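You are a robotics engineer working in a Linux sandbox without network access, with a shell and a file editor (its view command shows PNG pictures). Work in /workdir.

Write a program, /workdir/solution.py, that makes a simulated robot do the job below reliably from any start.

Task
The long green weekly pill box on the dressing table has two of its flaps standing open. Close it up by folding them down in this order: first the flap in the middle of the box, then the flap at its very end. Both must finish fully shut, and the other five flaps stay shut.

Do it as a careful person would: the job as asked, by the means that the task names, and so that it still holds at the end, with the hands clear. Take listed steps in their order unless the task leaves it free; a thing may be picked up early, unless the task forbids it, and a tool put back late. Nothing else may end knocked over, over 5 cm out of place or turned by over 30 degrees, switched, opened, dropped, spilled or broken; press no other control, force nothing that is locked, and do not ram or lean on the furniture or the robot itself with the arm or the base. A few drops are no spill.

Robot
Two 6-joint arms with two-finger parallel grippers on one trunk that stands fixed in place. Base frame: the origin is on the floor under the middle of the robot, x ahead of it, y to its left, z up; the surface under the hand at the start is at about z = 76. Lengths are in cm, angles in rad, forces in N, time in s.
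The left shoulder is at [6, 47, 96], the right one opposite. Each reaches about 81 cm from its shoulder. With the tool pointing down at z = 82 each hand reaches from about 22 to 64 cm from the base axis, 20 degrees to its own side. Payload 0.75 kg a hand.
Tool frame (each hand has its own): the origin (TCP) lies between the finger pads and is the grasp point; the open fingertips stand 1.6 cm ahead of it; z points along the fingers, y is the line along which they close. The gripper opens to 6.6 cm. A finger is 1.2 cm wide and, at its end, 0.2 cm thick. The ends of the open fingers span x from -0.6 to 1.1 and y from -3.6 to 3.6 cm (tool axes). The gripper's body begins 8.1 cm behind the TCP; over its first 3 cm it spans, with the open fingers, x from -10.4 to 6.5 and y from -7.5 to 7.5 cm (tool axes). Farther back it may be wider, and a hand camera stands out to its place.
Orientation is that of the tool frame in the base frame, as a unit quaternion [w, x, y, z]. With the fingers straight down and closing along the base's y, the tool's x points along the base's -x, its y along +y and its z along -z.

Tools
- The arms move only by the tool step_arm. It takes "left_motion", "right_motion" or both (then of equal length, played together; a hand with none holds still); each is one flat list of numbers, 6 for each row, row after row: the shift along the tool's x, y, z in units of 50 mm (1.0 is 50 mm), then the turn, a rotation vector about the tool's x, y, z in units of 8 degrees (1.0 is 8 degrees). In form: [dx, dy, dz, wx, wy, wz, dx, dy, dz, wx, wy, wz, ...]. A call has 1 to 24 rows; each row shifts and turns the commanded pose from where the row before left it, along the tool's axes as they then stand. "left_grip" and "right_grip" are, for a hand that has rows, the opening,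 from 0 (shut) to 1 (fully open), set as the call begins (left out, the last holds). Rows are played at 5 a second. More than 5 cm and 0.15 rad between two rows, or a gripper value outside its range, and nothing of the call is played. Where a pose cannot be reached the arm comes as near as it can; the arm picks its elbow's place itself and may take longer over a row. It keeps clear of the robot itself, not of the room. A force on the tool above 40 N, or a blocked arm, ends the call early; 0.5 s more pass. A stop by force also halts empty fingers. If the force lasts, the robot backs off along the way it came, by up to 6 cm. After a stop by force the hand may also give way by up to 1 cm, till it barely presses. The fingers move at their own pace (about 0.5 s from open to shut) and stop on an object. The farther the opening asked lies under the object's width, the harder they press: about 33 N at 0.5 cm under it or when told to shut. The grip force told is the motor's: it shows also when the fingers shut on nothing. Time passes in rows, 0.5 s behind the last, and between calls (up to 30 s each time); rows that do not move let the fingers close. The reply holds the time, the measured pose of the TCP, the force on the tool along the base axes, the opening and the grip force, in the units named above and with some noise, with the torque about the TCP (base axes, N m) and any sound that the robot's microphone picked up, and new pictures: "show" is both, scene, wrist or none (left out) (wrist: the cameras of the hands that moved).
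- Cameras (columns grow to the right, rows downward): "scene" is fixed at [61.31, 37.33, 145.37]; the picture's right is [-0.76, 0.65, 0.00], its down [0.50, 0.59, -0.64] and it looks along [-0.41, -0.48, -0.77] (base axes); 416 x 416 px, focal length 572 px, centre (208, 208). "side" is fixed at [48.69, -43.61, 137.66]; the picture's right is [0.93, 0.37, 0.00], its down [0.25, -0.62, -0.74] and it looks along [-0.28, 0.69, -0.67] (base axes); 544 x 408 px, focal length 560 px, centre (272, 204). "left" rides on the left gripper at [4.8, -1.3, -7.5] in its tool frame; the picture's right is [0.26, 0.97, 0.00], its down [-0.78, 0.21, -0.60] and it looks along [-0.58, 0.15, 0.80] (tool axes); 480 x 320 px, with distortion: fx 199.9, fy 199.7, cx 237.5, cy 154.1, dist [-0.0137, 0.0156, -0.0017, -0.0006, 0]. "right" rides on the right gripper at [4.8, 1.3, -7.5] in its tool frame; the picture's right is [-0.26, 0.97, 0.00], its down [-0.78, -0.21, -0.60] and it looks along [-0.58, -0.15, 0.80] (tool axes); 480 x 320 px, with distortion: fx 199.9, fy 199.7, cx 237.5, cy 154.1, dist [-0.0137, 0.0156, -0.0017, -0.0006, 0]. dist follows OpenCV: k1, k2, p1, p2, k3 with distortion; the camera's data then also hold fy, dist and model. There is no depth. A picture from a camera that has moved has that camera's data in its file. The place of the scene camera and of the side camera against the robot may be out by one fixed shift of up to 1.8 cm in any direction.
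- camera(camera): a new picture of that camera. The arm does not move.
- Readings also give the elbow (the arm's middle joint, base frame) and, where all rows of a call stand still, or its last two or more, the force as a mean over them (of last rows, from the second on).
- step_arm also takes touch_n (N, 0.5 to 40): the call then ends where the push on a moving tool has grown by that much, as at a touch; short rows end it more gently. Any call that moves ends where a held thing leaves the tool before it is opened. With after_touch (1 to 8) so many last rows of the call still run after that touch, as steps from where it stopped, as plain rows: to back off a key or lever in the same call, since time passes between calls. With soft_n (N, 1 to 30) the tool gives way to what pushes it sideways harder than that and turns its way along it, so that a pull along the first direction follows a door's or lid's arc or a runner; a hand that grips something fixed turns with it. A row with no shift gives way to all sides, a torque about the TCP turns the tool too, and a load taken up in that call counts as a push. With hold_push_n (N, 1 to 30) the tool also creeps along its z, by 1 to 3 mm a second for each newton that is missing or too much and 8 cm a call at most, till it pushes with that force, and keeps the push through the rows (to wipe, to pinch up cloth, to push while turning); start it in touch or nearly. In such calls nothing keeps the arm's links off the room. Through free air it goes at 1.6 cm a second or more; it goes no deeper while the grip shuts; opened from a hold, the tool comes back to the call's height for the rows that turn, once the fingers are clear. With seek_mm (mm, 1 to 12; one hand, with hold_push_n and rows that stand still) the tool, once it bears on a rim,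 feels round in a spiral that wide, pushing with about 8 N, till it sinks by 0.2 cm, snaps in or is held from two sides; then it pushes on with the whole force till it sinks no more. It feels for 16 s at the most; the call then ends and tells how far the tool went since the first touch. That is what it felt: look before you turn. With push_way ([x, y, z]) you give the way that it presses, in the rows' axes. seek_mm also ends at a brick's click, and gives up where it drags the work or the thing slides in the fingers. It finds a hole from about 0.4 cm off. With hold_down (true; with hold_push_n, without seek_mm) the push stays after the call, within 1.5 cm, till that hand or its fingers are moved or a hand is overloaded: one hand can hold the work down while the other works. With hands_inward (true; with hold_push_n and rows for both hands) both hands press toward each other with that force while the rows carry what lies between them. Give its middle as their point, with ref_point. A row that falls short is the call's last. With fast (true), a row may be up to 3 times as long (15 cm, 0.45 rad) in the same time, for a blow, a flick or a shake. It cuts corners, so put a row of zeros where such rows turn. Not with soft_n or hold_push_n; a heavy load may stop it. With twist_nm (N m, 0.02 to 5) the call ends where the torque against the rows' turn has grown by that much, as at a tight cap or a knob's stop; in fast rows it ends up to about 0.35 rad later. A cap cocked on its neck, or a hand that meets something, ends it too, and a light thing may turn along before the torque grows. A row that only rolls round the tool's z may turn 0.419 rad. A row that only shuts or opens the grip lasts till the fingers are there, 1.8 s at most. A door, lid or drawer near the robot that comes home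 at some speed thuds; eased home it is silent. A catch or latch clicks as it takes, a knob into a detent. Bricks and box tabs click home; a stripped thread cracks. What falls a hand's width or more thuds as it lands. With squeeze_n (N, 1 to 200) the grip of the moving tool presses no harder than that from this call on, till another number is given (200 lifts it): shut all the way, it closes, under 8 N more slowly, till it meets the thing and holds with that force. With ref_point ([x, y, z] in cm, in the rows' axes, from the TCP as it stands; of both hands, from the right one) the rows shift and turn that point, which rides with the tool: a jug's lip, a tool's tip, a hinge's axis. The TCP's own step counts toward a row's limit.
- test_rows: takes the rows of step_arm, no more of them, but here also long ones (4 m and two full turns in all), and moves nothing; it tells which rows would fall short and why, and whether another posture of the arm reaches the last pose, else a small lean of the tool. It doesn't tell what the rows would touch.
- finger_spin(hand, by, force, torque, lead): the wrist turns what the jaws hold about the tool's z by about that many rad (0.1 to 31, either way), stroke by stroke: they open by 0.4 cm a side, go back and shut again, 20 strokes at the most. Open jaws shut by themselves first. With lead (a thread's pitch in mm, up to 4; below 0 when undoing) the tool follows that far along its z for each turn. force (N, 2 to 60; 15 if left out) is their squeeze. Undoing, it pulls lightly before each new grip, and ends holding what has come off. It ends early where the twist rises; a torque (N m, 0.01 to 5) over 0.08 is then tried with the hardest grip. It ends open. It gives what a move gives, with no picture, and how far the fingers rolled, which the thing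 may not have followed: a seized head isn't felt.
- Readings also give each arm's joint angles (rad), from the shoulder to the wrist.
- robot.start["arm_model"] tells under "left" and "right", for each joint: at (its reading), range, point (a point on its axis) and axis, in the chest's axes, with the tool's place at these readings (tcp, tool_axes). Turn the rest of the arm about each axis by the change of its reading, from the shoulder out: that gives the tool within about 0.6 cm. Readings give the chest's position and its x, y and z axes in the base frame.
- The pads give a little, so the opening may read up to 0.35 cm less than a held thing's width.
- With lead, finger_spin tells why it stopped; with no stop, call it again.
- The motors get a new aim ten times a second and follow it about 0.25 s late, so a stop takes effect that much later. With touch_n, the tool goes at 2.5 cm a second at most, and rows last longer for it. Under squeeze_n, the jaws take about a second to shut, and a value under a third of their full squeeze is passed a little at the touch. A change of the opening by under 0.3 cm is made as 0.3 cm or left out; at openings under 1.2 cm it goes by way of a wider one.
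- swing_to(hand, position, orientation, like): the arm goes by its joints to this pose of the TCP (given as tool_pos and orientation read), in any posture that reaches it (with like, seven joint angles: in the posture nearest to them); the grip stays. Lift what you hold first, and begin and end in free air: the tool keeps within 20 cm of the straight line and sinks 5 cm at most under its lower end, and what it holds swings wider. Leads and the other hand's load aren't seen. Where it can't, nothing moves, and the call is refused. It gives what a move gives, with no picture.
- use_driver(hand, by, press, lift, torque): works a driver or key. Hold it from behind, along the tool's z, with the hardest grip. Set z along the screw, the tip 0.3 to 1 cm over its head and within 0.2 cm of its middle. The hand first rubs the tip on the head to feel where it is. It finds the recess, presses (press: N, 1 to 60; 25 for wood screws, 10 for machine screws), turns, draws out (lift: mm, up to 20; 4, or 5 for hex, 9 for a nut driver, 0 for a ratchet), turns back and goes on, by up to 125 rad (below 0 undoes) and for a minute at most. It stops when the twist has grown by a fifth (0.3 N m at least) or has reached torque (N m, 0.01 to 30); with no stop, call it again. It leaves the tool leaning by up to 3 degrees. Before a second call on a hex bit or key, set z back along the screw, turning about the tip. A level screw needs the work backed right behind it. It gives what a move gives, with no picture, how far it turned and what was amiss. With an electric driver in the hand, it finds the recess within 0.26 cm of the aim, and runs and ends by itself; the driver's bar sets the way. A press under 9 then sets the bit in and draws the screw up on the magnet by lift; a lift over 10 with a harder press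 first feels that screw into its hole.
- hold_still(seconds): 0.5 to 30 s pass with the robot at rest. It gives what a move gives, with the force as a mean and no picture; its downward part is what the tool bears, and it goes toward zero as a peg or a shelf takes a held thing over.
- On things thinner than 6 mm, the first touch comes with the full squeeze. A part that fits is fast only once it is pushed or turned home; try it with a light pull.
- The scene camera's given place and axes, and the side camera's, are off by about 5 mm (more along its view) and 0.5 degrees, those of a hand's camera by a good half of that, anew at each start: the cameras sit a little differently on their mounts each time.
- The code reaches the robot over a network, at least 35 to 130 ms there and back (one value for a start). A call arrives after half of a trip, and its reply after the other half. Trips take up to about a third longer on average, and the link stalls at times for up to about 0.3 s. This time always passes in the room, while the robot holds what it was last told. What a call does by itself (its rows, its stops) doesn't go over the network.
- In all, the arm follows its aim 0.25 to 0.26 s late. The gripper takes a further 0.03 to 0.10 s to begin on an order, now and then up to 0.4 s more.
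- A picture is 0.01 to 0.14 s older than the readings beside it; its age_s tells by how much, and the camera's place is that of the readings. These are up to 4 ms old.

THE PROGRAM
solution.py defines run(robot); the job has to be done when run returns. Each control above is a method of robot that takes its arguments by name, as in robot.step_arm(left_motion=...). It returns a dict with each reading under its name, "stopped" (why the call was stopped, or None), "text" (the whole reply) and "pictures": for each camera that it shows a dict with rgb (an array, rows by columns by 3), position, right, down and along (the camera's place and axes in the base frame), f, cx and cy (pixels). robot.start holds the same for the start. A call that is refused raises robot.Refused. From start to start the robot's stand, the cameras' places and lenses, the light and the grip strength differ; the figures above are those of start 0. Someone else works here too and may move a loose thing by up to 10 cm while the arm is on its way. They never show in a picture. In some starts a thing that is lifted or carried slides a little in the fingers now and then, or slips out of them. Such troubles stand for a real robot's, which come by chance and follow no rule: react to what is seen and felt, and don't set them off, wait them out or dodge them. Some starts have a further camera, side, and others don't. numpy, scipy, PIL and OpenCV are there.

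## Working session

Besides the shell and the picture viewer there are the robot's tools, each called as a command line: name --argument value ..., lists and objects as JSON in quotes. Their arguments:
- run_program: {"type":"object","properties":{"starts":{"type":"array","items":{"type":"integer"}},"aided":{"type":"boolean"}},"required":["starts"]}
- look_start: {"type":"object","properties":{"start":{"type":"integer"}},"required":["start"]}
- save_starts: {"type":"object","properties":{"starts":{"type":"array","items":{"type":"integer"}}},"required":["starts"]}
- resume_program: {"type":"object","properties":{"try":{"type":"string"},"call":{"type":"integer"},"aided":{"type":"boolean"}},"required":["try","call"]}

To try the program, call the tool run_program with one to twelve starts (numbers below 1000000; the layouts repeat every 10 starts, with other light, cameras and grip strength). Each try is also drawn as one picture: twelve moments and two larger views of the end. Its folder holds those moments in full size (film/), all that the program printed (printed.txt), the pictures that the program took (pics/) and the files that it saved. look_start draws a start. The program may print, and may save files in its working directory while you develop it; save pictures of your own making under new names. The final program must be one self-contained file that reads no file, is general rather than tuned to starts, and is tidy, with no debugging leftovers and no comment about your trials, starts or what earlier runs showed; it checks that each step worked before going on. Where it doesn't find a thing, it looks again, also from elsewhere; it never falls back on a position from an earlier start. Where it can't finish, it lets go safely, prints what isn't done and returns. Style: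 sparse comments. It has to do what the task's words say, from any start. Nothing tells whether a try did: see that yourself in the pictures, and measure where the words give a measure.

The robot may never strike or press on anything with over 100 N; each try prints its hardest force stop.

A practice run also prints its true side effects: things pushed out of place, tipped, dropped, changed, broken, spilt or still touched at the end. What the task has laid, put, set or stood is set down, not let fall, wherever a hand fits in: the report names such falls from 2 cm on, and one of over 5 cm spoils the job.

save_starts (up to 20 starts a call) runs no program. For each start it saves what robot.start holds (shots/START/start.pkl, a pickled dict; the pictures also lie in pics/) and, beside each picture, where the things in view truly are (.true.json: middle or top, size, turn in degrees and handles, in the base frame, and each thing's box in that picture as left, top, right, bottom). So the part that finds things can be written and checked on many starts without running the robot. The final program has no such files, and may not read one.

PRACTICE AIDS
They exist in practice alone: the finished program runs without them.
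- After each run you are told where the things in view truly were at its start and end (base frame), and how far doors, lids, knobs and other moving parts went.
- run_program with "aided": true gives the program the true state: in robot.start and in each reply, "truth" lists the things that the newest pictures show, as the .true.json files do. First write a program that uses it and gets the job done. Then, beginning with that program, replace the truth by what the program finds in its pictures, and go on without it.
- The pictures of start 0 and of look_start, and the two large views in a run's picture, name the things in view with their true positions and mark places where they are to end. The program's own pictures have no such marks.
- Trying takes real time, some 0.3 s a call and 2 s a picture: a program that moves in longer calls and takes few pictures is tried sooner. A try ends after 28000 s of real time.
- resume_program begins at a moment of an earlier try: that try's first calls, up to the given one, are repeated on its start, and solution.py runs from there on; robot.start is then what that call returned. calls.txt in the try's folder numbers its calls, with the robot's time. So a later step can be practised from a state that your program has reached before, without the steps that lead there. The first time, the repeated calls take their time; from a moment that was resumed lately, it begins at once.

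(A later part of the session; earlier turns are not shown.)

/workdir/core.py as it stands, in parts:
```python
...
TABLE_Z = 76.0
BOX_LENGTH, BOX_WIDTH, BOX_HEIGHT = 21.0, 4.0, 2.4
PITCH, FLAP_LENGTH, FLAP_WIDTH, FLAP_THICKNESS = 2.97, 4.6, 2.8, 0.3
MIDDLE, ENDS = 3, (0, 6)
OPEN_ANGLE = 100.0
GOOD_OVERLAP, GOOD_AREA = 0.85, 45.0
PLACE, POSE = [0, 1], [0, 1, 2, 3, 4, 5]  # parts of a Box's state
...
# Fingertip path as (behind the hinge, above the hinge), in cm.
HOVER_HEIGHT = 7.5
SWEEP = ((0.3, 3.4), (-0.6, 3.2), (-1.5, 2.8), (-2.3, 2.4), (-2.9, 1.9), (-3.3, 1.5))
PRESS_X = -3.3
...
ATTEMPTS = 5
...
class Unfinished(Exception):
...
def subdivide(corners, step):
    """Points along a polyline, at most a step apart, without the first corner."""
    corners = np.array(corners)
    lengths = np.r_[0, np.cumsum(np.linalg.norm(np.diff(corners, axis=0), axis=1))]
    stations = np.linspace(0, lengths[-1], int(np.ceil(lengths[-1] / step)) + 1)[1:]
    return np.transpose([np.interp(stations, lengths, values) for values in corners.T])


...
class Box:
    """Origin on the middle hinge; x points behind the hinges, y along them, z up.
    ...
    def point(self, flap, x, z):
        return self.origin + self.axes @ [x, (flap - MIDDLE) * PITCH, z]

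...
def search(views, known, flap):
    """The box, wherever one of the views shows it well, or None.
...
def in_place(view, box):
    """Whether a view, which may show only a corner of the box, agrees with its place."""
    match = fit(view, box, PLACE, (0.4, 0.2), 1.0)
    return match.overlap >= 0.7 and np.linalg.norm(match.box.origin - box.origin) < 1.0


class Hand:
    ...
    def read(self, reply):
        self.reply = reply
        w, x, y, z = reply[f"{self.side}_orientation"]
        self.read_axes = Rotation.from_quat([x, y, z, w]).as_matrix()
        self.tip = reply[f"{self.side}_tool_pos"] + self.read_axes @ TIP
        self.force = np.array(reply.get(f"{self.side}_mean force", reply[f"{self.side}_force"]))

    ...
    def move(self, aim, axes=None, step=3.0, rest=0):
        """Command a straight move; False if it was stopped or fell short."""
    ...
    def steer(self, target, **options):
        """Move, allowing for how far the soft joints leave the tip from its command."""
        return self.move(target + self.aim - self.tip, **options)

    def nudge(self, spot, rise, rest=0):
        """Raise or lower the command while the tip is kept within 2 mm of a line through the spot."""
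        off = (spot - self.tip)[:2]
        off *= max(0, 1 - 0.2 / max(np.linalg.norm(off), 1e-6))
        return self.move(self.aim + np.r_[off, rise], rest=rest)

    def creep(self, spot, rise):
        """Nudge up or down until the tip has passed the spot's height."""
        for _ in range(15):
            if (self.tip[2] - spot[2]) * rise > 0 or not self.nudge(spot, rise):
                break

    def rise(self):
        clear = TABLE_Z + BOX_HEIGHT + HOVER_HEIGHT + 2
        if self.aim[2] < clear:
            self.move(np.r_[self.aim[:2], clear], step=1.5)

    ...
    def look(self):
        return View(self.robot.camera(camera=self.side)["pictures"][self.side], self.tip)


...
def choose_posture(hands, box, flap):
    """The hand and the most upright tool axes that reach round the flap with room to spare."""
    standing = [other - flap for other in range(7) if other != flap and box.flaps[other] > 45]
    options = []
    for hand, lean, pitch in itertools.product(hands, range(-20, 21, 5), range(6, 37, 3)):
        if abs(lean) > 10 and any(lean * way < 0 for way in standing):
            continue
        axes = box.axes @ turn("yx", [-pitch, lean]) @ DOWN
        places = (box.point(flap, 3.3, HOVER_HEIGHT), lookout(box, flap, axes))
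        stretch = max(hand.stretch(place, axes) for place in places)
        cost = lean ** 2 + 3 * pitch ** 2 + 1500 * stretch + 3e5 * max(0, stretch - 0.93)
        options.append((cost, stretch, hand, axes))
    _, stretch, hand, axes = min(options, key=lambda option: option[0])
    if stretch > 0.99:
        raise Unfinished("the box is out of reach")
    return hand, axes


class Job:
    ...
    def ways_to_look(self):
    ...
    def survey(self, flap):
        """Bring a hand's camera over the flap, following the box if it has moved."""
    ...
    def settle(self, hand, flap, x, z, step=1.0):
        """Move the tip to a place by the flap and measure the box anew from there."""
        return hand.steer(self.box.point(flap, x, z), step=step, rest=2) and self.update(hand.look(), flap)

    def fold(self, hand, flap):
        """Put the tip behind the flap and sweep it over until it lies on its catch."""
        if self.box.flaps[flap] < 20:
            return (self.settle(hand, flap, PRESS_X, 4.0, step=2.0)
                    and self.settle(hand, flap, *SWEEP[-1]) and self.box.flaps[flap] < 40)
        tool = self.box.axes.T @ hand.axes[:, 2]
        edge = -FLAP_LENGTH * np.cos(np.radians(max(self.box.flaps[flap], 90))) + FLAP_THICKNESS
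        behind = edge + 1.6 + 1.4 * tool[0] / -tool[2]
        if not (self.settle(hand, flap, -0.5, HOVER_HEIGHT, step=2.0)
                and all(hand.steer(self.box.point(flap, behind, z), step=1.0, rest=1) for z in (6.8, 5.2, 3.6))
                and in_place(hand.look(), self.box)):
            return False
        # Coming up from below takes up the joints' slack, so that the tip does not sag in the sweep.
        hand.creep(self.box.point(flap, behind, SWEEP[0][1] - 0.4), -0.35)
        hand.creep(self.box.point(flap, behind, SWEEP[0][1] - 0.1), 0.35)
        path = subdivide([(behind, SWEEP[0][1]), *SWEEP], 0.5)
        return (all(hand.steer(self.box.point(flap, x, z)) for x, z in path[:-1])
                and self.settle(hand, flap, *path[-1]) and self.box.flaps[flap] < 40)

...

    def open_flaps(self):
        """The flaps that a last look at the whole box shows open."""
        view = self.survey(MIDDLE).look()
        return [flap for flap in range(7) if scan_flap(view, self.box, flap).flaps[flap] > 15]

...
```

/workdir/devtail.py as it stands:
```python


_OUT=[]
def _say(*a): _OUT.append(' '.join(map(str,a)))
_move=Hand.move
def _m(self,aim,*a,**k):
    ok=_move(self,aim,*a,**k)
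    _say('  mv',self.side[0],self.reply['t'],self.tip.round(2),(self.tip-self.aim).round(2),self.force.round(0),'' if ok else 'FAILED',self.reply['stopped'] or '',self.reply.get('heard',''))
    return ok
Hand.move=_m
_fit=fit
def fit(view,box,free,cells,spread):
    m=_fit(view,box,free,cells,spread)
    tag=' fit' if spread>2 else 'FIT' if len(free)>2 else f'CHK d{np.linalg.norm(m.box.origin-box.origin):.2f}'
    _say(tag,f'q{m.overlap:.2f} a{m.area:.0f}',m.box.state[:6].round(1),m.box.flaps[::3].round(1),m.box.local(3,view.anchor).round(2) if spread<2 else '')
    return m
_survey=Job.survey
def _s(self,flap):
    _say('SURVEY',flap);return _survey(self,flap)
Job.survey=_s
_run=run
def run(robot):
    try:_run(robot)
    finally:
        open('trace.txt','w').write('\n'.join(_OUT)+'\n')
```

View /workdir/runs/010_start28/film.png

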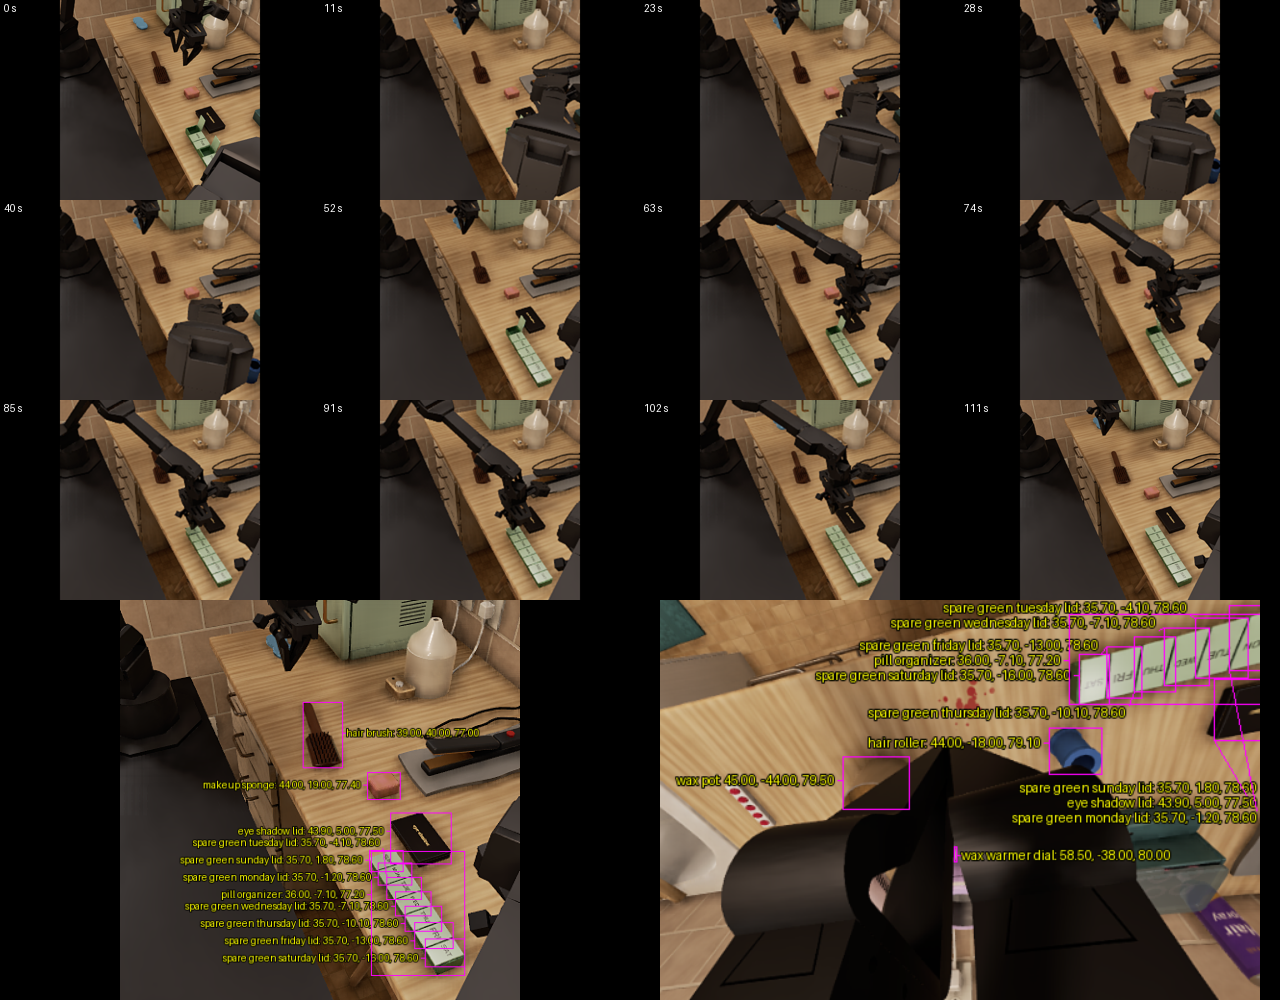

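```bash
cd /workdir && cat > losttail.py <<'E'


# practice only: visit every lookout, and spoil the estimate as if the box had been moved
_find=Job.find
def _shift(self,d,yaw):
    st=self.box.state.copy();st[:2]+=d;st[3]+=yaw;self.box=Box(st)
    if self.known is not None:self.known=self.box
    _say('SHIFTED',d,yaw)
def _fi(self,flap):
    if hasattr(self,'kind'):
        _say('REFIND');return _find(self,flap)
    _find(self,flap)
    self.kind=0 if self.box.origin[0]>40.5 else (1 if self.box.origin[1]<-9.5 else 2)
    for views in self.ways_to_look():
        b=search(views,None,flap);_say('WAY',None if b is None else b.state[:6].round(1))
    _shift(self,*[((-10,0),0),((0,-10),20),((7,7),-15)][self.kind])
Job.find=_fi
_fold=Job.fold
def _f(self,hand,flap):
    done=self.__dict__.setdefault('shifted',set())
    if flap not in done:
        done.add(flap)
        _shift(self,*{3:[((0,3),0),((-4,0),0),((0,-9),0)],6:[((-5,-5),10),((0,-3),0),((2,0),0)]}[flap][self.kind])
    return _fold(self,hand,flap)
Job.fold=_f
E
cat core.py devtail.py losttail.py > solution.py; python -c "import solution"
```

```text
(no output)
```

run_program --starts '[26,27,28]' --aided true

```text
start 26: the program ran to its end; ended at 163 s after 156 calls; force stops 0; side effects: none; picture: runs/011_start26/film.png
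truly, at the start (base frame, cm): spare green wednesday lid middle [43.5, -2.0, 80.7], turned to 100.0 degrees (shut 0.0, open 115.0); spare green sunday lid middle [43.5, 6.9, 80.7], turned to 100.0 degrees (shut 0.0, open 115.0); spare green saturday lid middle [40.7, -10.9, 78.6], turned to -0.0 degrees (shut 0.0, open 115.0); spare green friday lid middle [40.7, -8.0, 78.6], turned to -0.0 degrees (shut 0.0, open 115.0); spare green thursday lid middle [40.7, -5.0, 78.6], turned to -0.0 degrees (shut 0.0, open 115.0); hair roller middle [49.0, -13.0, 79.1], turned 180.0 degrees; makeup sponge middle [49.0, 24.0, 77.4]; spare green tuesday lid middle [40.7, 1.0, 78.6], turned to -0.0 degrees (shut 0.0, open 115.0); pill organizer middle [41.0, -2.0, 77.2], turned -90.0 degrees; spare green monday lid middle [40.7, 3.9, 78.6], turned to -0.0 degrees (shut 0.0, open 115.0); hair brush middle [44.0, 45.0, 77.0], turned -100.0 degrees; flat iron jaw middle [65.9, 24.7, 81.6], turned to 12.0 degrees (shut 12.0, open 0.0); eye shadow lid middle [48.9, 10.0, 77.5], turned to -0.0 degrees (shut 0.0, open 115.0); eye shadow middle [49.0, 10.0, 76.5], turned -90.0 degrees; remover pot lid middle [58.0, -21.9, 79.4], turned to -0.0 degrees (shut 0.0, open 150.0); remover pad pot middle [58.0, -22.0, 77.5], turned 180.0 degrees
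truly, at the end (base frame, cm): spare green wednesday lid middle [40.9, -2.2, 78.6], turned to -0.0 degrees (shut 0.0, open 115.0); spare green sunday lid middle [41.0, 6.7, 78.6], turned to -0.0 degrees (shut 0.0, open 115.0); hair brush middle [44.0, 45.0, 77.0], turned -100.0 degrees; makeup sponge middle [49.0, 24.0, 77.4]; spare green saturday lid middle [40.9, -11.1, 78.6], turned to -0.0 degrees (shut 0.0, open 115.0); wax pot middle [50.0, -39.0, 79.5], turned 180.0 degrees; spare green friday lid middle [40.9, -8.1, 78.6], turned to -0.0 degrees (shut 0.0, open 115.0); hair roller middle [49.0, -13.0, 79.1], turned 180.0 degrees; spare green thursday lid middle [40.9, -5.2, 78.6], turned to -0.0 degrees (shut 0.0, open 115.0); remover pot lid middle [58.0, -21.9, 79.4], turned to -0.0 degrees (shut 0.0, open 150.0); eye shadow lid middle [48.9, 10.0, 77.5], turned to -0.0 degrees (shut 0.0, open 115.0); spare green monday lid middle [40.9, 3.8, 78.6], turned to -0.0 degrees (shut 0.0, open 115.0); eye shadow middle [49.0, 10.0, 76.5], turned -90.0 degrees; remover pad pot middle [58.0, -22.0, 77.5], turned 180.0 degrees; pill organizer middle [41.2, -2.2, 77.2], turned -90.0 degrees; spare green tuesday lid middle [40.9, 0.8, 78.6], turned to -0.0 degrees (shut 0.0, open 115.0)
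truly, parts that move: spare green wednesday lid turns from 0 (shut) to 115 (open) degrees: 100 at the start, -0 to 100 on the way, -0 at the end; spare green sunday lid turns from 0 (shut) to 115 (open) degrees: 100 at the start, -0 to 100.2 on the way, -0 at the end; spare green saturday lid turns from 0 (shut) to 115 (open) degrees: -0 at the start, -0 to -0 on the way, -0 at the end; spare green friday lid turns from 0 (shut) to 115 (open) degrees: -0 at the start, -0 to -0 on the way, -0 at the end; spare green thursday lid turns from 0 (shut) to 115 (open) degrees: -0 at the start, -0 to -0 on the way, -0 at the end; spare green tuesday lid turns from 0 (shut) to 115 (open) degrees: -0 at the start, -0 to -0 on the way, -0 at the end; spare green monday lid turns from 0 (shut) to 115 (open) degrees: -0 at the start, -0 to -0 on the way, -0 at the end; flat iron jaw turns from 12 (shut) to 0 (open) degrees: 12 at the start, 12 to 12 on the way, 12 at the end
Both flaps are shut: the middle one first, then the end one.

start 27: the program ran to its end; ended at 139 s after 146 calls; force stops 0; side effects: none; picture: runs/011_start27/film.png
truly, at the start (base frame, cm): spare green wednesday lid middle [38.5, -12.0, 80.7], turned to 100.0 degrees (shut 0.0, open 115.0); spare green sunday lid middle [38.5, -3.1, 80.7], turned to 100.0 degrees (shut 0.0, open 115.0); spare green monday lid middle [35.7, -6.1, 78.6], turned to -0.0 degrees (shut 0.0, open 115.0); eye shadow lid middle [43.9, 0.0, 77.5], turned to -0.0 degrees (shut 0.0, open 115.0); spare green tuesday lid middle [35.7, -9.0, 78.6], turned to -0.0 degrees (shut 0.0, open 115.0); spare green saturday lid middle [35.7, -20.9, 78.6], turned to -0.0 degrees (shut 0.0, open 115.0);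 eye shadow middle [44.0, 0.0, 76.5], turned -90.0 degrees; spare green friday lid middle [35.7, -18.0, 78.6], turned to -0.0 degrees (shut 0.0, open 115.0); spare green thursday lid middle [35.7, -15.0, 78.6], turned to -0.0 degrees (shut 0.0, open 115.0); makeup sponge middle [44.0, 14.0, 77.4]; hair roller middle [44.0, -23.0, 79.1], turned 180.0 degrees; pill organizer middle [36.0, -12.0, 77.2], turned -90.0 degrees; remover pot lid middle [53.0, -31.9, 79.4], turned to -0.0 degrees (shut 0.0, open 150.0); remover pad pot middle [53.0, -32.0, 77.5], turned 180.0 degrees; flat iron jaw middle [60.9, 14.7, 81.6], turned to 12.0 degrees (shut 12.0, open 0.0); roller case button middle [60.0, -22.0, 80.3], slid to -0.0 (shut 0.0, open 0.3)
truly, at the end (base frame, cm): spare green wednesday lid middle [35.8, -12.1, 78.6], turned to -0.0 degrees (shut 0.0, open 115.0); spare green sunday lid middle [35.8, -3.2, 78.6], turned to -0.0 degrees (shut 0.0, open 115.0); spare green saturday lid middle [35.8, -21.0, 78.6], turned to -0.0 degrees (shut 0.0, open 115.0); spare green friday lid middle [35.8, -18.1, 78.6], turned to -0.0 degrees (shut 0.0, open 115.0); hair brush middle [39.0, 35.0, 77.0], turned -100.0 degrees; hair roller middle [44.0, -23.0, 79.1], turned 180.0 degrees; spare green thursday lid middle [35.8, -15.1, 78.6], turned to -0.0 degrees (shut 0.0, open 115.0); pill organizer middle [36.1, -12.1, 77.2], turned -90.0 degrees; spare green tuesday lid middle [35.8, -9.1, 78.6], turned to -0.0 degrees (shut 0.0, open 115.0); remover pot lid middle [53.0, -31.9, 79.4], turned to -0.0 degrees (shut 0.0, open 150.0); makeup sponge middle [44.0, 14.0, 77.4]; spare green monday lid middle [35.8, -6.2, 78.6], turned to -0.0 degrees (shut 0.0, open 115.0); wax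 pot middle [45.0, -49.0, 79.5], turned 180.0 degrees; roller case button middle [60.0, -22.0, 80.3], slid to -0.0 (shut 0.0, open 0.3); flat iron jaw middle [60.9, 14.7, 81.6], turned to 12.0 degrees (shut 12.0, open 0.0); eye shadow lid middle [43.9, 0.0, 77.5], turned to -0.0 degrees (shut 0.0, open 115.0)
truly, parts that move: spare green wednesday lid turns from 0 (shut) to 115 (open) degrees: 100 at the start, -0 to 100 on the way, -0 at the end; spare green sunday lid turns from 0 (shut) to 115 (open) degrees: 100 at the start, -0 to 100.2 on the way, -0 at the end; spare green monday lid turns from 0 (shut) to 115 (open) degrees: -0 at the start, -0 to -0 on the way, -0 at the end; eye shadow lid turns from 0 (shut) to 115 (open) degrees: -0 at the start, -0 to -0 on the way, -0 at the end; spare green tuesday lid turns from 0 (shut) to 115 (open) degrees: -0 at the start, -0 to -0 on the way, -0 at the end; spare green saturday lid turns from 0 (shut) to 115 (open) degrees: -0 at the start, -0 to -0 on the way, -0 at the end; spare green friday lid turns from 0 (shut) to 115 (open) degrees: -0 at the start, -0 to -0 on the way, -0 at the end; spare green thursday lid turns from 0 (shut) to 115 (open) degrees: -0 at the start, -0 to -0 on the way, -0 at the end
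Both flaps are shut: the middle one first, then the end one.

start 28: the program ran to its end; ended at 158 s after 144 calls; force stops 0; side effects: none; picture: runs/011_start28/film.png
truly, at the start (base frame, cm): spare green wednesday lid middle [38.5, -7.0, 80.7], turned to 100.0 degrees (shut 0.0, open 115.0); spare green sunday lid middle [38.5, 1.9, 80.7], turned to 100.0 degrees (shut 0.0, open 115.0); hair roller middle [44.0, -18.0, 79.1], turned 180.0 degrees; spare green monday lid middle [35.7, -1.1, 78.6], turned to -0.0 degrees (shut 0.0, open 115.0); eye shadow lid middle [43.9, 5.0, 77.5], turned to -0.0 degrees (shut 0.0, open 115.0); spare green saturday lid middle [35.7, -15.9, 78.6], turned to -0.0 degrees (shut 0.0, open 115.0); remover pot lid middle [53.0, -26.9, 79.4], turned to -0.0 degrees (shut 0.0, open 150.0); spare green tuesday lid middle [35.7, -4.0, 78.6], turned to -0.0 degrees (shut 0.0, open 115.0); eye shadow middle [44.0, 5.0, 76.5], turned -90.0 degrees; makeup sponge middle [44.0, 19.0, 77.4]; spare green friday lid middle [35.7, -13.0, 78.6], turned to -0.0 degrees (shut 0.0, open 115.0); remover pad pot middle [53.0, -27.0, 77.5], turned 180.0 degrees; spare green thursday lid middle [35.7, -10.0, 78.6], turned to -0.0 degrees (shut 0.0, open 115.0); pill organizer middle [36.0, -7.0, 77.2], turned -90.0 degrees; roller case button middle [60.0, -17.0, 80.3], slid to -0.0 (shut 0.0, open 0.3); wax pot middle [45.0, -44.0, 79.5], turned 180.0 degrees
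truly, at the end (base frame, cm): spare green wednesday lid middle [35.9, -6.9, 78.6], turned to -0.0 degrees (shut 0.0, open 115.0); spare green sunday lid middle [36.0, 2.0, 78.6], turned to -0.0 degrees (shut 0.0, open 115.0); hair brush middle [39.0, 40.0, 77.0], turned -100.0 degrees; spare green saturday lid middle [35.8, -15.8, 78.6], turned to -0.0 degrees (shut 0.0, open 115.0); hair roller middle [44.0, -18.0, 79.1], turned 180.0 degrees; spare green friday lid middle [35.8, -12.8, 78.6], turned to -0.0 degrees (shut 0.0, open 115.0); makeup sponge middle [44.0, 19.0, 77.4]; wax pot middle [45.0, -44.0, 79.5], turned 180.0 degrees; spare green thursday lid middle [35.9, -9.8, 78.6], turned to -0.0 degrees (shut 0.0, open 115.0); remover pot lid middle [53.0, -26.9, 79.4], turned to -0.0 degrees (shut 0.0, open 150.0); remover pad pot middle [53.0, -27.0, 77.5], turned 180.0 degrees; pill organizer middle [36.2, -6.9, 77.2], turned -91.0 degrees; spare green tuesday lid middle [35.9, -3.9, 78.6], turned to -0.0 degrees (shut 0.0, open 115.0); eye shadow lid middle [43.9, 5.0, 77.5], turned to -0.0 degrees (shut 0.0, open 115.0); spare green monday lid middle [36.0, -0.9, 78.6], turned to -0.0 degrees (shut 0.0, open 115.0); flat iron jaw middle [60.9, 19.7, 81.6], turned to 12.0 degrees (shut 12.0, open 0.0)
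truly, parts that move: spare green wednesday lid turns from 0 (shut) to 115 (open) degrees: 100 at the start, -0 to 100 on the way, -0 at the end; spare green sunday lid turns from 0 (shut) to 115 (open) degrees: 100 at the start, -0 to 100.1 on the way, -0 at the end; spare green monday lid turns from 0 (shut) to 115 (open) degrees: -0 at the start, -0 to -0 on the way, -0 at the end; eye shadow lid turns from 0 (shut) to 115 (open) degrees: -0 at the start, -0 to -0 on the way, -0 at the end; spare green saturday lid turns from 0 (shut) to 115 (open) degrees: -0 at the start, -0 to -0 on the way, -0 at the end; remover pot lid turns from 0 (shut) to 150 (open) degrees: -0 at the start, -0 to -0 on the way, -0 at the end; spare green tuesday lid turns from 0 (shut) to 115 (open) degrees: -0 at the start, -0 to -0 on the way, -0 at the end; spare green friday lid turns from 0 (shut) to 115 (open) degrees: -0 at the start, -0 to -0 on the way, -0 at the end
Both flaps are shut: the middle one first, then the end one.
```

```bash
cd /workdir && for s in 26 27 28; do echo == $s; grep -E '^(FIT|CHK|SURVEY|WAY|SHIFTED|REFIND)|FAILED|click' runs/011_start$s/trace.txt | cut -c1-105; done
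```

```text
== 26
WAY [41.1 -1.7 78.6  4.5 -0.1 -2.9]
WAY [43.7 -2.1 78.3 -0.4 -0.4  0.3]
WAY [43.3 -2.3 78.8 -0.5 -0.9  0.3]
WAY None
WAY None
WAY [42.3 -1.9 78.8  4.3  0.9 -1.2]
WAY [42.3 -2.6 78.4  3.6  1.9 -0.9]
WAY None
WAY None
SHIFTED (-10, 0) 0
SURVEY 3
REFIND
FIT q0.94 a129 [42.8 -2.4 78.7  3.9  1.3 -0.9] [  0.   98.6 101.2] [-4.83 -2.97 12.96]
SHIFTED (0, 3) 0
FIT q0.86 a152 [42.9 -1.7 78.1  3.2  4.9  1.8] [  0.   19.5 107.9] [-0.35  2.67  8.03]
CHK d0.39 q0.81 a66 [43.  -1.4 78.1  3.2  4.9  1.8] [  0.   19.5 107.9] [ 2.78 -0.41  3.59]
FIT q0.92 a96 [43.1 -2.4 78.5  4.1  1.  -0.8] [ 0.  15.9 99.9] [-3.42  0.67  1.19]
  mv r 83.0 [40.   -2.37 78.61] [0.96 1.68 3.31] [ 7. 11. 19.]   click
FIT q0.93 a103 [43.1 -2.5 78.6  4.   1.1 -1.3] [ 0.  -0.7 99.2] [-3.43  0.09  1.66]
SURVEY 6
FIT q0.95 a129 [42.9 -2.5 78.6 -0.1 -2.   2. ] [ 0.   0.  98.5] [-3.43  9.9  13.13]
SHIFTED (-5, -5) 10
FIT q0.17 a9 [33.3 -8.4 80.7 -1.3 11.1 16. ] [  0.    0.  142.6] [2.39 9.86 5.34]
SURVEY 6
FIT q0.95 a145 [42.6 -2.4 78.4 -0.1 -2.   3.1] [ 0.   0.  99.7] [-2.83 10.35 11.47]
FIT q0.95 a105 [42.6 -2.4 78.6 -0.1 -2.   3.1] [ 0.   0.  99.4] [-0.73  8.81  8.89]
CHK d0.15 q0.91 a32 [42.8 -2.4 78.6 -0.1 -2.   3.1] [ 0.   0.  99.4] [2.76 8.87 3.67]
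FIT q0.96 a107 [42.8 -2.5 78.3 -0.9 -1.3  1.1] [ 0.   0.  21.6] [-3.58  8.93  1.8 ]
  mv l 143.9 [39.8   6.08 78.48] [ 0.51 -0.73  1.7 ] [ 4. -8. 16.]   click
FIT q0.96 a110 [42.9 -2.5 78.5 -0.9 -1.8  0.7] [ 0.   0.  -0.1] [-3.4   8.99  1.63]
SURVEY 3
FIT q0.98 a134 [43.  -2.5 78.6  3.7  1.8 -1.2] [ 0.  -0.6  0. ] [-3.45 -3.27 12.81]
== 27
WAY [ 37.4 -13.4  77.3   1.4  -0.4   0. ]
WAY [ 37.2 -12.8  78.8  -1.1  -0.4   0.3]
WAY None
WAY None
WAY None
WAY [ 37.9 -13.2  79.    1.1   0.2   0.1]
WAY [ 38.4 -12.8  78.6   0.5   1.1  -1. ]
WAY None
WAY None
SHIFTED (0, -10) 20
SURVEY 3
FIT q0.96 a142 [ 37.6 -12.5  78.5   1.    2.2   0.5] [  0.   99.7 101.9] [-3.22 -1.59 13.16]
SHIFTED (-4, 0) 0
FIT q0.76 a90 [ 35.2 -12.2  77.5   1.3   3.9  14.9] [ 0.  75.4 67.2] [-1.74  0.06  8.9 ]
SURVEY 3
FIT q0.96 a142 [ 37.6 -12.5  78.4   1.    2.2   0.4] [  0.   99.6 102.2] [-3.04 -1.18 13.09]
FIT q0.97 a136 [ 37.7 -12.5  78.3   1.1   2.1   0.1] [  0.   99.  100.7] [-0.67 -0.06  7.63]
CHK d0.04 q0.94 a68 [ 37.7 -12.5  78.3   1.1   2.1   0.1] [  0.   99.  100.7] [2.88 0.01 3.65]
FIT q0.94 a99 [ 37.8 -12.5  78.3   1.6   1.7  -0.9] [ 0.  18.4 98.8] [-3.38  0.03  1.64]
  mv r 72.2 [ 34.66 -12.18  78.59] [0.55 0.93 1.57] [ 0.  2. 16.]   click
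FIT q0.94 a95 [ 38.  -12.4  78.3   1.5   1.8  -1.1] [ 0.  -0.8 98.8] [-3.75 -0.34  1.61]
SURVEY 6
FIT q0.96 a146 [ 38.2 -12.7  78.6   0.9   1.2  -0.3] [ 0.   0.  97.2] [-3.2   7.8  12.84]
SHIFTED (0, -3) 0
FIT q0.88 a151 [ 38.2 -15.7  79.5   2.4  -7.1  -0.9] [ 0.   0.  10.4] [-0.23  9.51  7.02]
CHK d1.42 q0.84 a78 [ 38.5 -14.4  79.5   2.4  -7.1  -0.9] [ 0.   0.  10.4] [2.65 7.87 3.97]
SURVEY 6
FIT q0.96 a143 [ 38.1 -12.8  78.7   1.    0.9   0.2] [ 0.   0.  97.5] [-3.29  7.64 12.95]
FIT q0.96 a158 [ 38.1 -12.5  78.4   0.8   2.2   0.1] [ 0.   0.  98.4] [-0.67  8.7   7.72]
CHK d0.02 q0.94 a100 [ 38.1 -12.5  78.4   0.8   2.2   0.1] [ 0.   0.  98.4] [2.7  8.94 3.69]
FIT q0.95 a83 [ 38.1 -12.5  78.6   1.4   1.    0. ] [ 0.   0.  18.9] [-3.22  8.94  1.38]
  mv r 123.8 [34.79 -3.3  78.62] [0.59 0.66 1.08] [5. 8. 9.]   click
FIT q0.96 a92 [ 38.1 -12.6  78.2   0.9   2.5   0.1] [0.  0.  0.1] [-3.37  8.97  2.17]
SURVEY 3
FIT q0.98 a139 [ 37.8 -12.6  78.4   1.    2.2   0.3] [ 0. -1.  0.] [-2.63 -0.96 11.85]
== 28
WAY [38.3 -7.  79.  -1.9  0.1  0.2]
WAY [39.4 -7.4 78.5  1.7 -0.2  0.4]
WAY None
WAY None
WAY None
WAY [37.7 -7.3 78.6 -1.5 -1.5 -0.4]
WAY None
WAY None
WAY None
SHIFTED (7, 7) -15
SURVEY 3
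REFIND
FIT q0.96 a145 [37.4 -7.  78.5 -1.7 -1.   1.3] [  0.  100.5 102.2] [-2.17 -1.55 13.56]
SHIFTED (0, -9) 0
FIT q0.68 a104 [ 37.9 -18.8  76.4   4.4 -26.    3.9] [ 0.  -0.6 95.6] [-0.65  3.28  8.69]
SURVEY 3
FIT q0.96 a146 [37.4 -7.  78.5 -1.6 -1.1  1.3] [  0.  100.4 103. ] [-2.37 -1.21 13.13]
FIT q0.97 a138 [37.5 -7.  78.4 -1.7 -1.1  1.3] [  0.   99.7 102.1] [-0.93  0.06  7.66]
CHK d0.21 q0.95 a75 [37.7 -6.9 78.4 -1.7 -1.1  1.3] [  0.   99.7 102.1] [ 2.76 -0.11  3.55]
FIT q0.93 a107 [37.7 -7.  78.3 -1.6 -1.4 -0. ] [ 0.  17.2 98.6] [-3.44  0.    1.68]
  mv r 83.7 [34.5  -6.63 78.81] [0.44 0.59 1.45] [ 3.  5. 14.]   click
FIT q0.93 a106 [37.8 -7.  78.3 -1.6 -1.4  0.3] [ 0.  -0.4 96.8] [-3.47 -0.18  1.27]
SURVEY 6
FIT q0.97 a161 [38.5 -7.4 78.2  1.4  0.2  3.1] [ 0.   0.  98.7] [-3.06 10.66 13.31]
SHIFTED (2, 0) 0
FIT q0.82 a56 [38.7 -8.3 79.6 -1.2 -7.   3.1] [ 0.   0.  67.2] [0.48 9.85 6.15]
SURVEY 6
FIT q0.96 a118 [38.4 -7.3 78.2  1.1  0.9  3.6] [  0.    0.  100.2] [-1.19 11.02 11.44]
FIT q0.97 a96 [38.4 -7.4 78.2  1.2  0.7  3.3] [ 0.   0.  98.8] [-0.31  9.21  9.3 ]
CHK d0.21 q0.94 a34 [38.6 -7.4 78.2  1.2  0.7  3.3] [ 0.   0.  98.8] [2.7  8.95 3.69]
FIT q0.96 a123 [38.5 -7.4 77.7  0.5  1.6  2.8] [ 0.   0.  17.5] [-3.54  8.92  1.96]
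  mv l 142.7 [35.22  1.02 78.76] [ 0.72 -2.12  3.31] [  6. -16.  20.]   click
FIT q0.97 a120 [38.6 -7.3 77.8 -0.1  1.4  2.3] [ 0.  0. -0.] [-3.4   8.69  1.08]
SURVEY 3
FIT q0.98 a145 [37.7 -6.8 78.5 -2.2 -0.8  1.1] [0. 1. 0.] [-2.04 -1.96 12.3 ]
```

```bash
cd /workdir && python - <<'E'
s=open('core.py').read()
def rep(a,b):
    global s
    assert s.count(a)==1,(a,s.count(a))
    s=s.replace(a,b)
old=s[s.index("    def fold(self"):s.index("    def open_flaps(self")]
new='''    def get_behind(self, hand, flap):
        """Lower the tip behind the standing flap; the place reached, or None."""
        tool = self.box.axes.T @ hand.axes[:, 2]
        edge = FLAP_THICKNESS - FLAP_LENGTH * np.cos(np.radians(max(self.box.flaps[flap], 90)))
        x, z = edge + 1.6 + 1.4 * tool[0] / -tool[2], SWEEP[0][1]
        lowered = all(hand.steer(self.box.point(flap, x, height), step=1.0, rest=1) for height in (6.8, 5.2, 3.6))
        if not (lowered and in_place(hand.look(), self.box)):
            return None
        # Coming up from below takes up the joints' slack, so that the tip does not sag in the sweep.
        hand.creep(self.box.point(flap, x, z - 0.4), -0.35)
        hand.creep(self.box.point(flap, x, z - 0.1), 0.35)
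        return x, z

    def fold(self, hand, flap):
        """Sweep the flap over until it lies on its catch, and end with the tip above it."""
        angle = self.box.flaps[flap]
        if not self.settle(hand, flap, *HOVER, step=2.0) or abs(self.box.flaps[flap] - angle) > 20:
            return False
        if angle < 20:
            path = [(PRESS_X, 4.0), SWEEP[-1]]
        else:
            start = self.get_behind(hand, flap)
            if start is None:
                return False
            path = subdivide([start, *SWEEP], 0.5)
        return (all(hand.steer(self.box.point(flap, x, z), step=1.0) for x, z in path[:-1])
                and self.settle(hand, flap, *path[-1]) and self.box.flaps[flap] < 40)

    def press(self, hand, flap):
        """Press the lying flap home, ease off, and tell whether its catch took."""
        spot = self.box.point(flap, PRESS_X, FLAP_THICKNESS)
        for _ in range(25):
            moved = hand.nudge(spot, -0.5 if hand.force[2] < 7 else -0.35, rest=2)
            clicked = "click" in str(hand.reply.get("heard"))
            if clicked or not moved or hand.force[2] > PRESS_LIMIT or hand.tip[2] < spot[2] - 1.5:
                break
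        if clicked and moved and hand.force[2] < PRESS_LIMIT:
            hand.nudge(spot, -0.25, rest=1)
        # Taking the command back to the tip itself unloads the arm without dragging the box.
        hand.move(hand.tip, step=0.5)
        hand.creep(spot + [0, 0, 0.6], 0.35)
        return clicked or (self.settle(hand, flap, PRESS_X, 1.8) and self.box.flaps[flap] < LATCHED_ANGLE)

    def shut(self, flap):
        hand = self.survey(flap)
        for _ in range(ATTEMPTS):
            latched = self.fold(hand, flap) and self.press(hand, flap)
            hand = self.survey(flap)
            if latched and self.box.flaps[flap] < 10:
                return
        raise Unfinished("it did not click home")

'''
s=s.replace(old,new)
rep("OPEN_ANGLE = 100.0\n","OPEN_ANGLE, LATCHED_ANGLE = 100.0, 2.5\n")
rep("HOVER_HEIGHT = 7.5\n","HOVER = (-0.5, 7.5)\n")
rep("clear = TABLE_Z + BOX_HEIGHT + HOVER_HEIGHT + 2","clear = TABLE_Z + BOX_HEIGHT + HOVER[1] + 2")
rep("box.point(flap, 3.3, HOVER_HEIGHT)","box.point(flap, 3.3, HOVER[1])")
rep("match.overlap >= 0.7 and","match.overlap >= 0.8 and")
open('core.py','w').write(s)
E
sed -n '/^class Hand/,$p' core.py; python -m pyflakes core.py 2>&1 | head; awk 'length>120' core.py
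cat > retrytail.py <<'E'


# practice only: spoil the estimate by one compartment, stop one press short, and hide one click
_fold=Job.fold
def _f(self,hand,flap):
    done=self.__dict__.setdefault('shifted',set())
    if flap not in done:
        done.add(flap);st=self.box.state.copy();st[1]+=3 if flap==3 else -3;self.box=self.known=Box(st);_say('SHIFTED')
    return _fold(self,hand,flap)
Job.fold=_f
_press=Job.press
def _p(self,hand,flap):
    global PRESS_LIMIT
    done=self.__dict__.setdefault('weak',set())
    if flap in done:return _press(self,hand,flap)
    done.add(flap)
    if flap==3:
        PRESS_LIMIT=7;r=_press(self,hand,flap);PRESS_LIMIT=32;_say('SHIFTED weak press',r);return r
    _press(self,hand,flap);_say('SHIFTED click hidden');return False
Job.press=_p
E
cat core.py devtail.py retrytail.py > solution.py; python -c "import solution"
```

```text
class Hand:
    """An arm with shut fingers, steered by its fingertip; aim and axes are the commanded pose."""

    def __init__(self, robot, side):
        self.robot, self.side = robot, side
        self.sign = 1 if side == "left" else -1
        start = robot.start
        model = start["arm_model"][side]
        shoulder, elbow, wrist = np.array(model["point"])[[1, 3, 5]]
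        self.shoulder = start["chest position"] + shoulder @ np.array(start["chest axes"])
        self.span = np.linalg.norm(elbow - shoulder) + np.linalg.norm(wrist - elbow)
        self.wrist = np.array([0, 0, -np.linalg.norm(model["tcp"] - wrist)]) - TIP
        self.read(start)
        self.aim, self.axes = self.tip, self.read_axes

    def read(self, reply):
        self.reply = reply
        w, x, y, z = reply[f"{self.side}_orientation"]
        self.read_axes = Rotation.from_quat([x, y, z, w]).as_matrix()
        self.tip = reply[f"{self.side}_tool_pos"] + self.read_axes @ TIP
        self.force = np.array(reply.get(f"{self.side}_mean force", reply[f"{self.side}_force"]))

    def stretch(self, tip, axes):
        return np.linalg.norm(tip + axes @ self.wrist - self.shoulder) / self.span

    def move(self, aim, axes=None, step=3.0, rest=0):
        """Command a straight move; False if it was stopped or fell short."""
        axes = self.axes if axes is None else axes
        shift = (aim - axes @ TIP) - (self.aim - self.axes @ TIP)
        spin = Rotation.from_matrix(self.axes.T @ axes).as_rotvec()
        count = int(np.ceil(max(1, np.linalg.norm(shift) / step, np.linalg.norm(spin) / 0.12)))
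        rows = []
        for index in range(count):
            now = self.axes @ Rotation.from_rotvec(spin * index / count).as_matrix()
            rows.append(np.r_[now.T @ shift / 5, spin / np.radians(8)] / count)
        rows += [np.zeros(6)] * rest
        self.aim, self.axes = np.array(aim, float), axes
        for first in range(0, len(rows), 24):
            motion = np.ravel(rows[first:first + 24]).tolist()
            self.read(self.robot.step_arm(**{f"{self.side}_motion": motion, f"{self.side}_grip": 0.0}))
            if self.reply["stopped"]:
                break
        if self.reply["stopped"] or np.linalg.norm(self.tip - self.aim) > 8:
            self.aim, self.axes = self.tip, self.read_axes
            return False
        return True

    def steer(self, target, **options):
        """Move, allowing for how far the soft joints leave the tip from its command."""
        return self.move(target + self.aim - self.tip, **options)

    def nudge(self, spot, rise, rest=0):
        """Raise or lower the command while the tip is kept within 2 mm of a line through the spot."""
        off = (spot - self.tip)[:2]
        off *= max(0, 1 - 0.2 / max(np.linalg.norm(off), 1e-6))
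        return self.move(self.aim + np.r_[off, rise], rest=rest)

    def creep(self, spot, rise):
        """Nudge up or down until the tip has passed the spot's height."""
        for _ in range(15):
            if (self.tip[2] - spot[2]) * rise > 0 or not self.nudge(spot, rise):
                break

    def rise(self):
        clear = TABLE_Z + BOX_HEIGHT + HOVER[1] + 2
        if self.aim[2] < clear:
            self.move(np.r_[self.aim[:2], clear], step=1.5)

    def park(self):
        place = np.array([30.0, 30.0 * self.sign, TABLE_Z + 23])
        if np.linalg.norm(self.aim - place) > 1:
            self.rise()
            self.move(place, DOWN, rest=2)

    def look(self):
        return View(self.robot.camera(camera=self.side)["pictures"][self.side], self.tip)


def lookout(box, flap, axes):
    return box.point(flap, 4.5, 0) - 15 * axes @ SIGHT


def choose_posture(hands, box, flap):
    """The hand and the most upright tool axes that reach round the flap with room to spare."""
    standing = [other - flap for other in range(7) if other != flap and box.flaps[other] > 45]
    options = []
    for hand, lean, pitch in itertools.product(hands, range(-20, 21, 5), range(6, 37, 3)):
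        if abs(lean) > 10 and any(lean * way < 0 for way in standing):
            continue
        axes = box.axes @ turn("yx", [-pitch, lean]) @ DOWN
        places = (box.point(flap, 3.3, HOVER[1]), lookout(box, flap, axes))
        stretch = max(hand.stretch(place, axes) for place in places)
        cost = lean ** 2 + 3 * pitch ** 2 + 1500 * stretch + 3e5 * max(0, stretch - 0.93)
        options.append((cost, stretch, hand, axes))
    _, stretch, hand, axes = min(options, key=lambda option: option[0])
    if stretch > 0.99:
        raise Unfinished("the box is out of reach")
    return hand, axes


class Job:
    def __init__(self, robot):
        self.robot = robot
        self.hands = [Hand(robot, "left"), Hand(robot, "right")]
        self.fixed = [name for name in ("scene", "side") if name in robot.start["pictures"]]
        self.box = None
        self.known = None

    def fixed_views(self):
        return [View(self.robot.camera(camera=name)["pictures"][name]) for name in self.fixed]

    def ways_to_look(self):
        if self.box is None:
            pictures = self.robot.start["pictures"]
            yield [View(pictures[name]) for name in self.fixed] + [
                View(pictures[hand.side], hand.tip) for hand in self.hands if hand.side in pictures]
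        for hand in self.hands:
            hand.park()
        yield self.fixed_views() + [hand.look() for hand in self.hands]
        for hand in self.hands:
            for x, y, pitch in ((30, 8, 0), (36, 10, 18), (42, 14, 32), (34, 36, 15)):
                hand.move(np.array([x, y * hand.sign, TABLE_Z + 21]), turn("y", -pitch) @ DOWN, rest=2)
                yield [hand.look()]
            hand.park()

    def find(self, flap):
        for views in self.ways_to_look():
            box = search(views, self.known, flap)
            if box is not None:
                self.box = box
                return
        raise Unfinished("the pill box was not found")

    def survey(self, flap):
        """Bring a hand's camera over the flap, following the box if it has moved."""
        for _ in range(6):
            hand, axes = choose_posture(self.hands, self.box, flap)
            for other in self.hands:
                if other is not hand:
                    other.park()
            hand.rise()
            hand.move(lookout(self.box, flap, axes), axes, rest=2)
            view = hand.look()
            box = search([view], self.known, flap)
            if box is None:
                self.find(flap)
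                continue
            moved = np.linalg.norm(box.solids() - self.box.solids(), axis=-1).max()
            self.box = box
            if moved < 3.5 and self.update(view, flap):
                return hand
        raise Unfinished("no clear close view of the pill box was had")

    def update(self, view, flap):
        box = track(view, self.box, flap)
        if box is not None:
            self.box = self.known = box
        return box is not None

    def settle(self, hand, flap, x, z, step=1.0):
        """Move the tip to a place by the flap and measure the box anew from there."""
        return hand.steer(self.box.point(flap, x, z), step=step, rest=2) and self.update(hand.look(), flap)

    def get_behind(self, hand, flap):
        """Lower the tip behind the standing flap; the place reached, or None."""
        tool = self.box.axes.T @ hand.axes[:, 2]
        edge = FLAP_THICKNESS - FLAP_LENGTH * np.cos(np.radians(max(self.box.flaps[flap], 90)))
        x, z = edge + 1.6 + 1.4 * tool[0] / -tool[2], SWEEP[0][1]
        lowered = all(hand.steer(self.box.point(flap, x, height), step=1.0, rest=1) for height in (6.8, 5.2, 3.6))
        if not (lowered and in_place(hand.look(), self.box)):
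            return None
        # Coming up from below takes up the joints' slack, so that the tip does not sag in the sweep.
        hand.creep(self.box.point(flap, x, z - 0.4), -0.35)
        hand.creep(self.box.point(flap, x, z - 0.1), 0.35)
        return x, z

    def fold(self, hand, flap):
        """Sweep the flap over until it lies on its catch, and end with the tip above it."""
        angle = self.box.flaps[flap]
        if not self.settle(hand, flap, *HOVER, step=2.0) or abs(self.box.flaps[flap] - angle) > 20:
            return False
        if angle < 20:
            path = [(PRESS_X, 4.0), SWEEP[-1]]
        else:
            start = self.get_behind(hand, flap)
            if start is None:
                return False
            path = subdivide([start, *SWEEP], 0.5)
        return (all(hand.steer(self.box.point(flap, x, z), step=1.0) for x, z in path[:-1])
                and self.settle(hand, flap, *path[-1]) and self.box.flaps[flap] < 40)

    def press(self, hand, flap):
        """Press the lying flap home, ease off, and tell whether its catch took."""
        spot = self.box.point(flap, PRESS_X, FLAP_THICKNESS)
        for _ in range(25):
            moved = hand.nudge(spot, -0.5 if hand.force[2] < 7 else -0.35, rest=2)
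            clicked = "click" in str(hand.reply.get("heard"))
            if clicked or not moved or hand.force[2] > PRESS_LIMIT or hand.tip[2] < spot[2] - 1.5:
                break
        if clicked and moved and hand.force[2] < PRESS_LIMIT:
            hand.nudge(spot, -0.25, rest=1)
        # Taking the command back to the tip itself unloads the arm without dragging the box.
        hand.move(hand.tip, step=0.5)
        hand.creep(spot + [0, 0, 0.6], 0.35)
        return clicked or (self.settle(hand, flap, PRESS_X, 1.8) and self.box.flaps[flap] < LATCHED_ANGLE)

    def shut(self, flap):
        hand = self.survey(flap)
        for _ in range(ATTEMPTS):
            latched = self.fold(hand, flap) and self.press(hand, flap)
            hand = self.survey(flap)
            if latched and self.box.flaps[flap] < 10:
                return
        raise Unfinished("it did not click home")

    def open_flaps(self):
        """The flaps that a last look at the whole box shows open."""
        view = self.survey(MIDDLE).look()
        return [flap for flap in range(7) if scan_flap(view, self.box, flap).flaps[flap] > 15]

    def withdraw(self):
        for hand in self.hands:
            try:
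                hand.park()
            except self.robot.Refused as refusal:
                print(f"The {hand.side} hand could not be parked: {refusal}")


def run(robot):
    job = Job(robot)
    left_to_do = ["shutting the middle flap", "shutting the end flap", "the last check"]
    try:
        job.find(MIDDLE)
        job.shut(MIDDLE)
        left_to_do.pop(0)
        job.shut(max(ENDS, key=lambda end: job.box.flaps[end]))
        left_to_do.pop(0)
        still_open = job.open_flaps()
        if still_open:
            raise Unfinished(f"flaps {still_open} look open")
        print("Both flaps are shut: the middle one first, then the end one.")
    except (Unfinished, robot.Refused) as reason:
        print(f"Not done: {', '.join(left_to_do)} ({reason}).")
    finally:
        job.withdraw()
python3.13: No module named pyflakes
```

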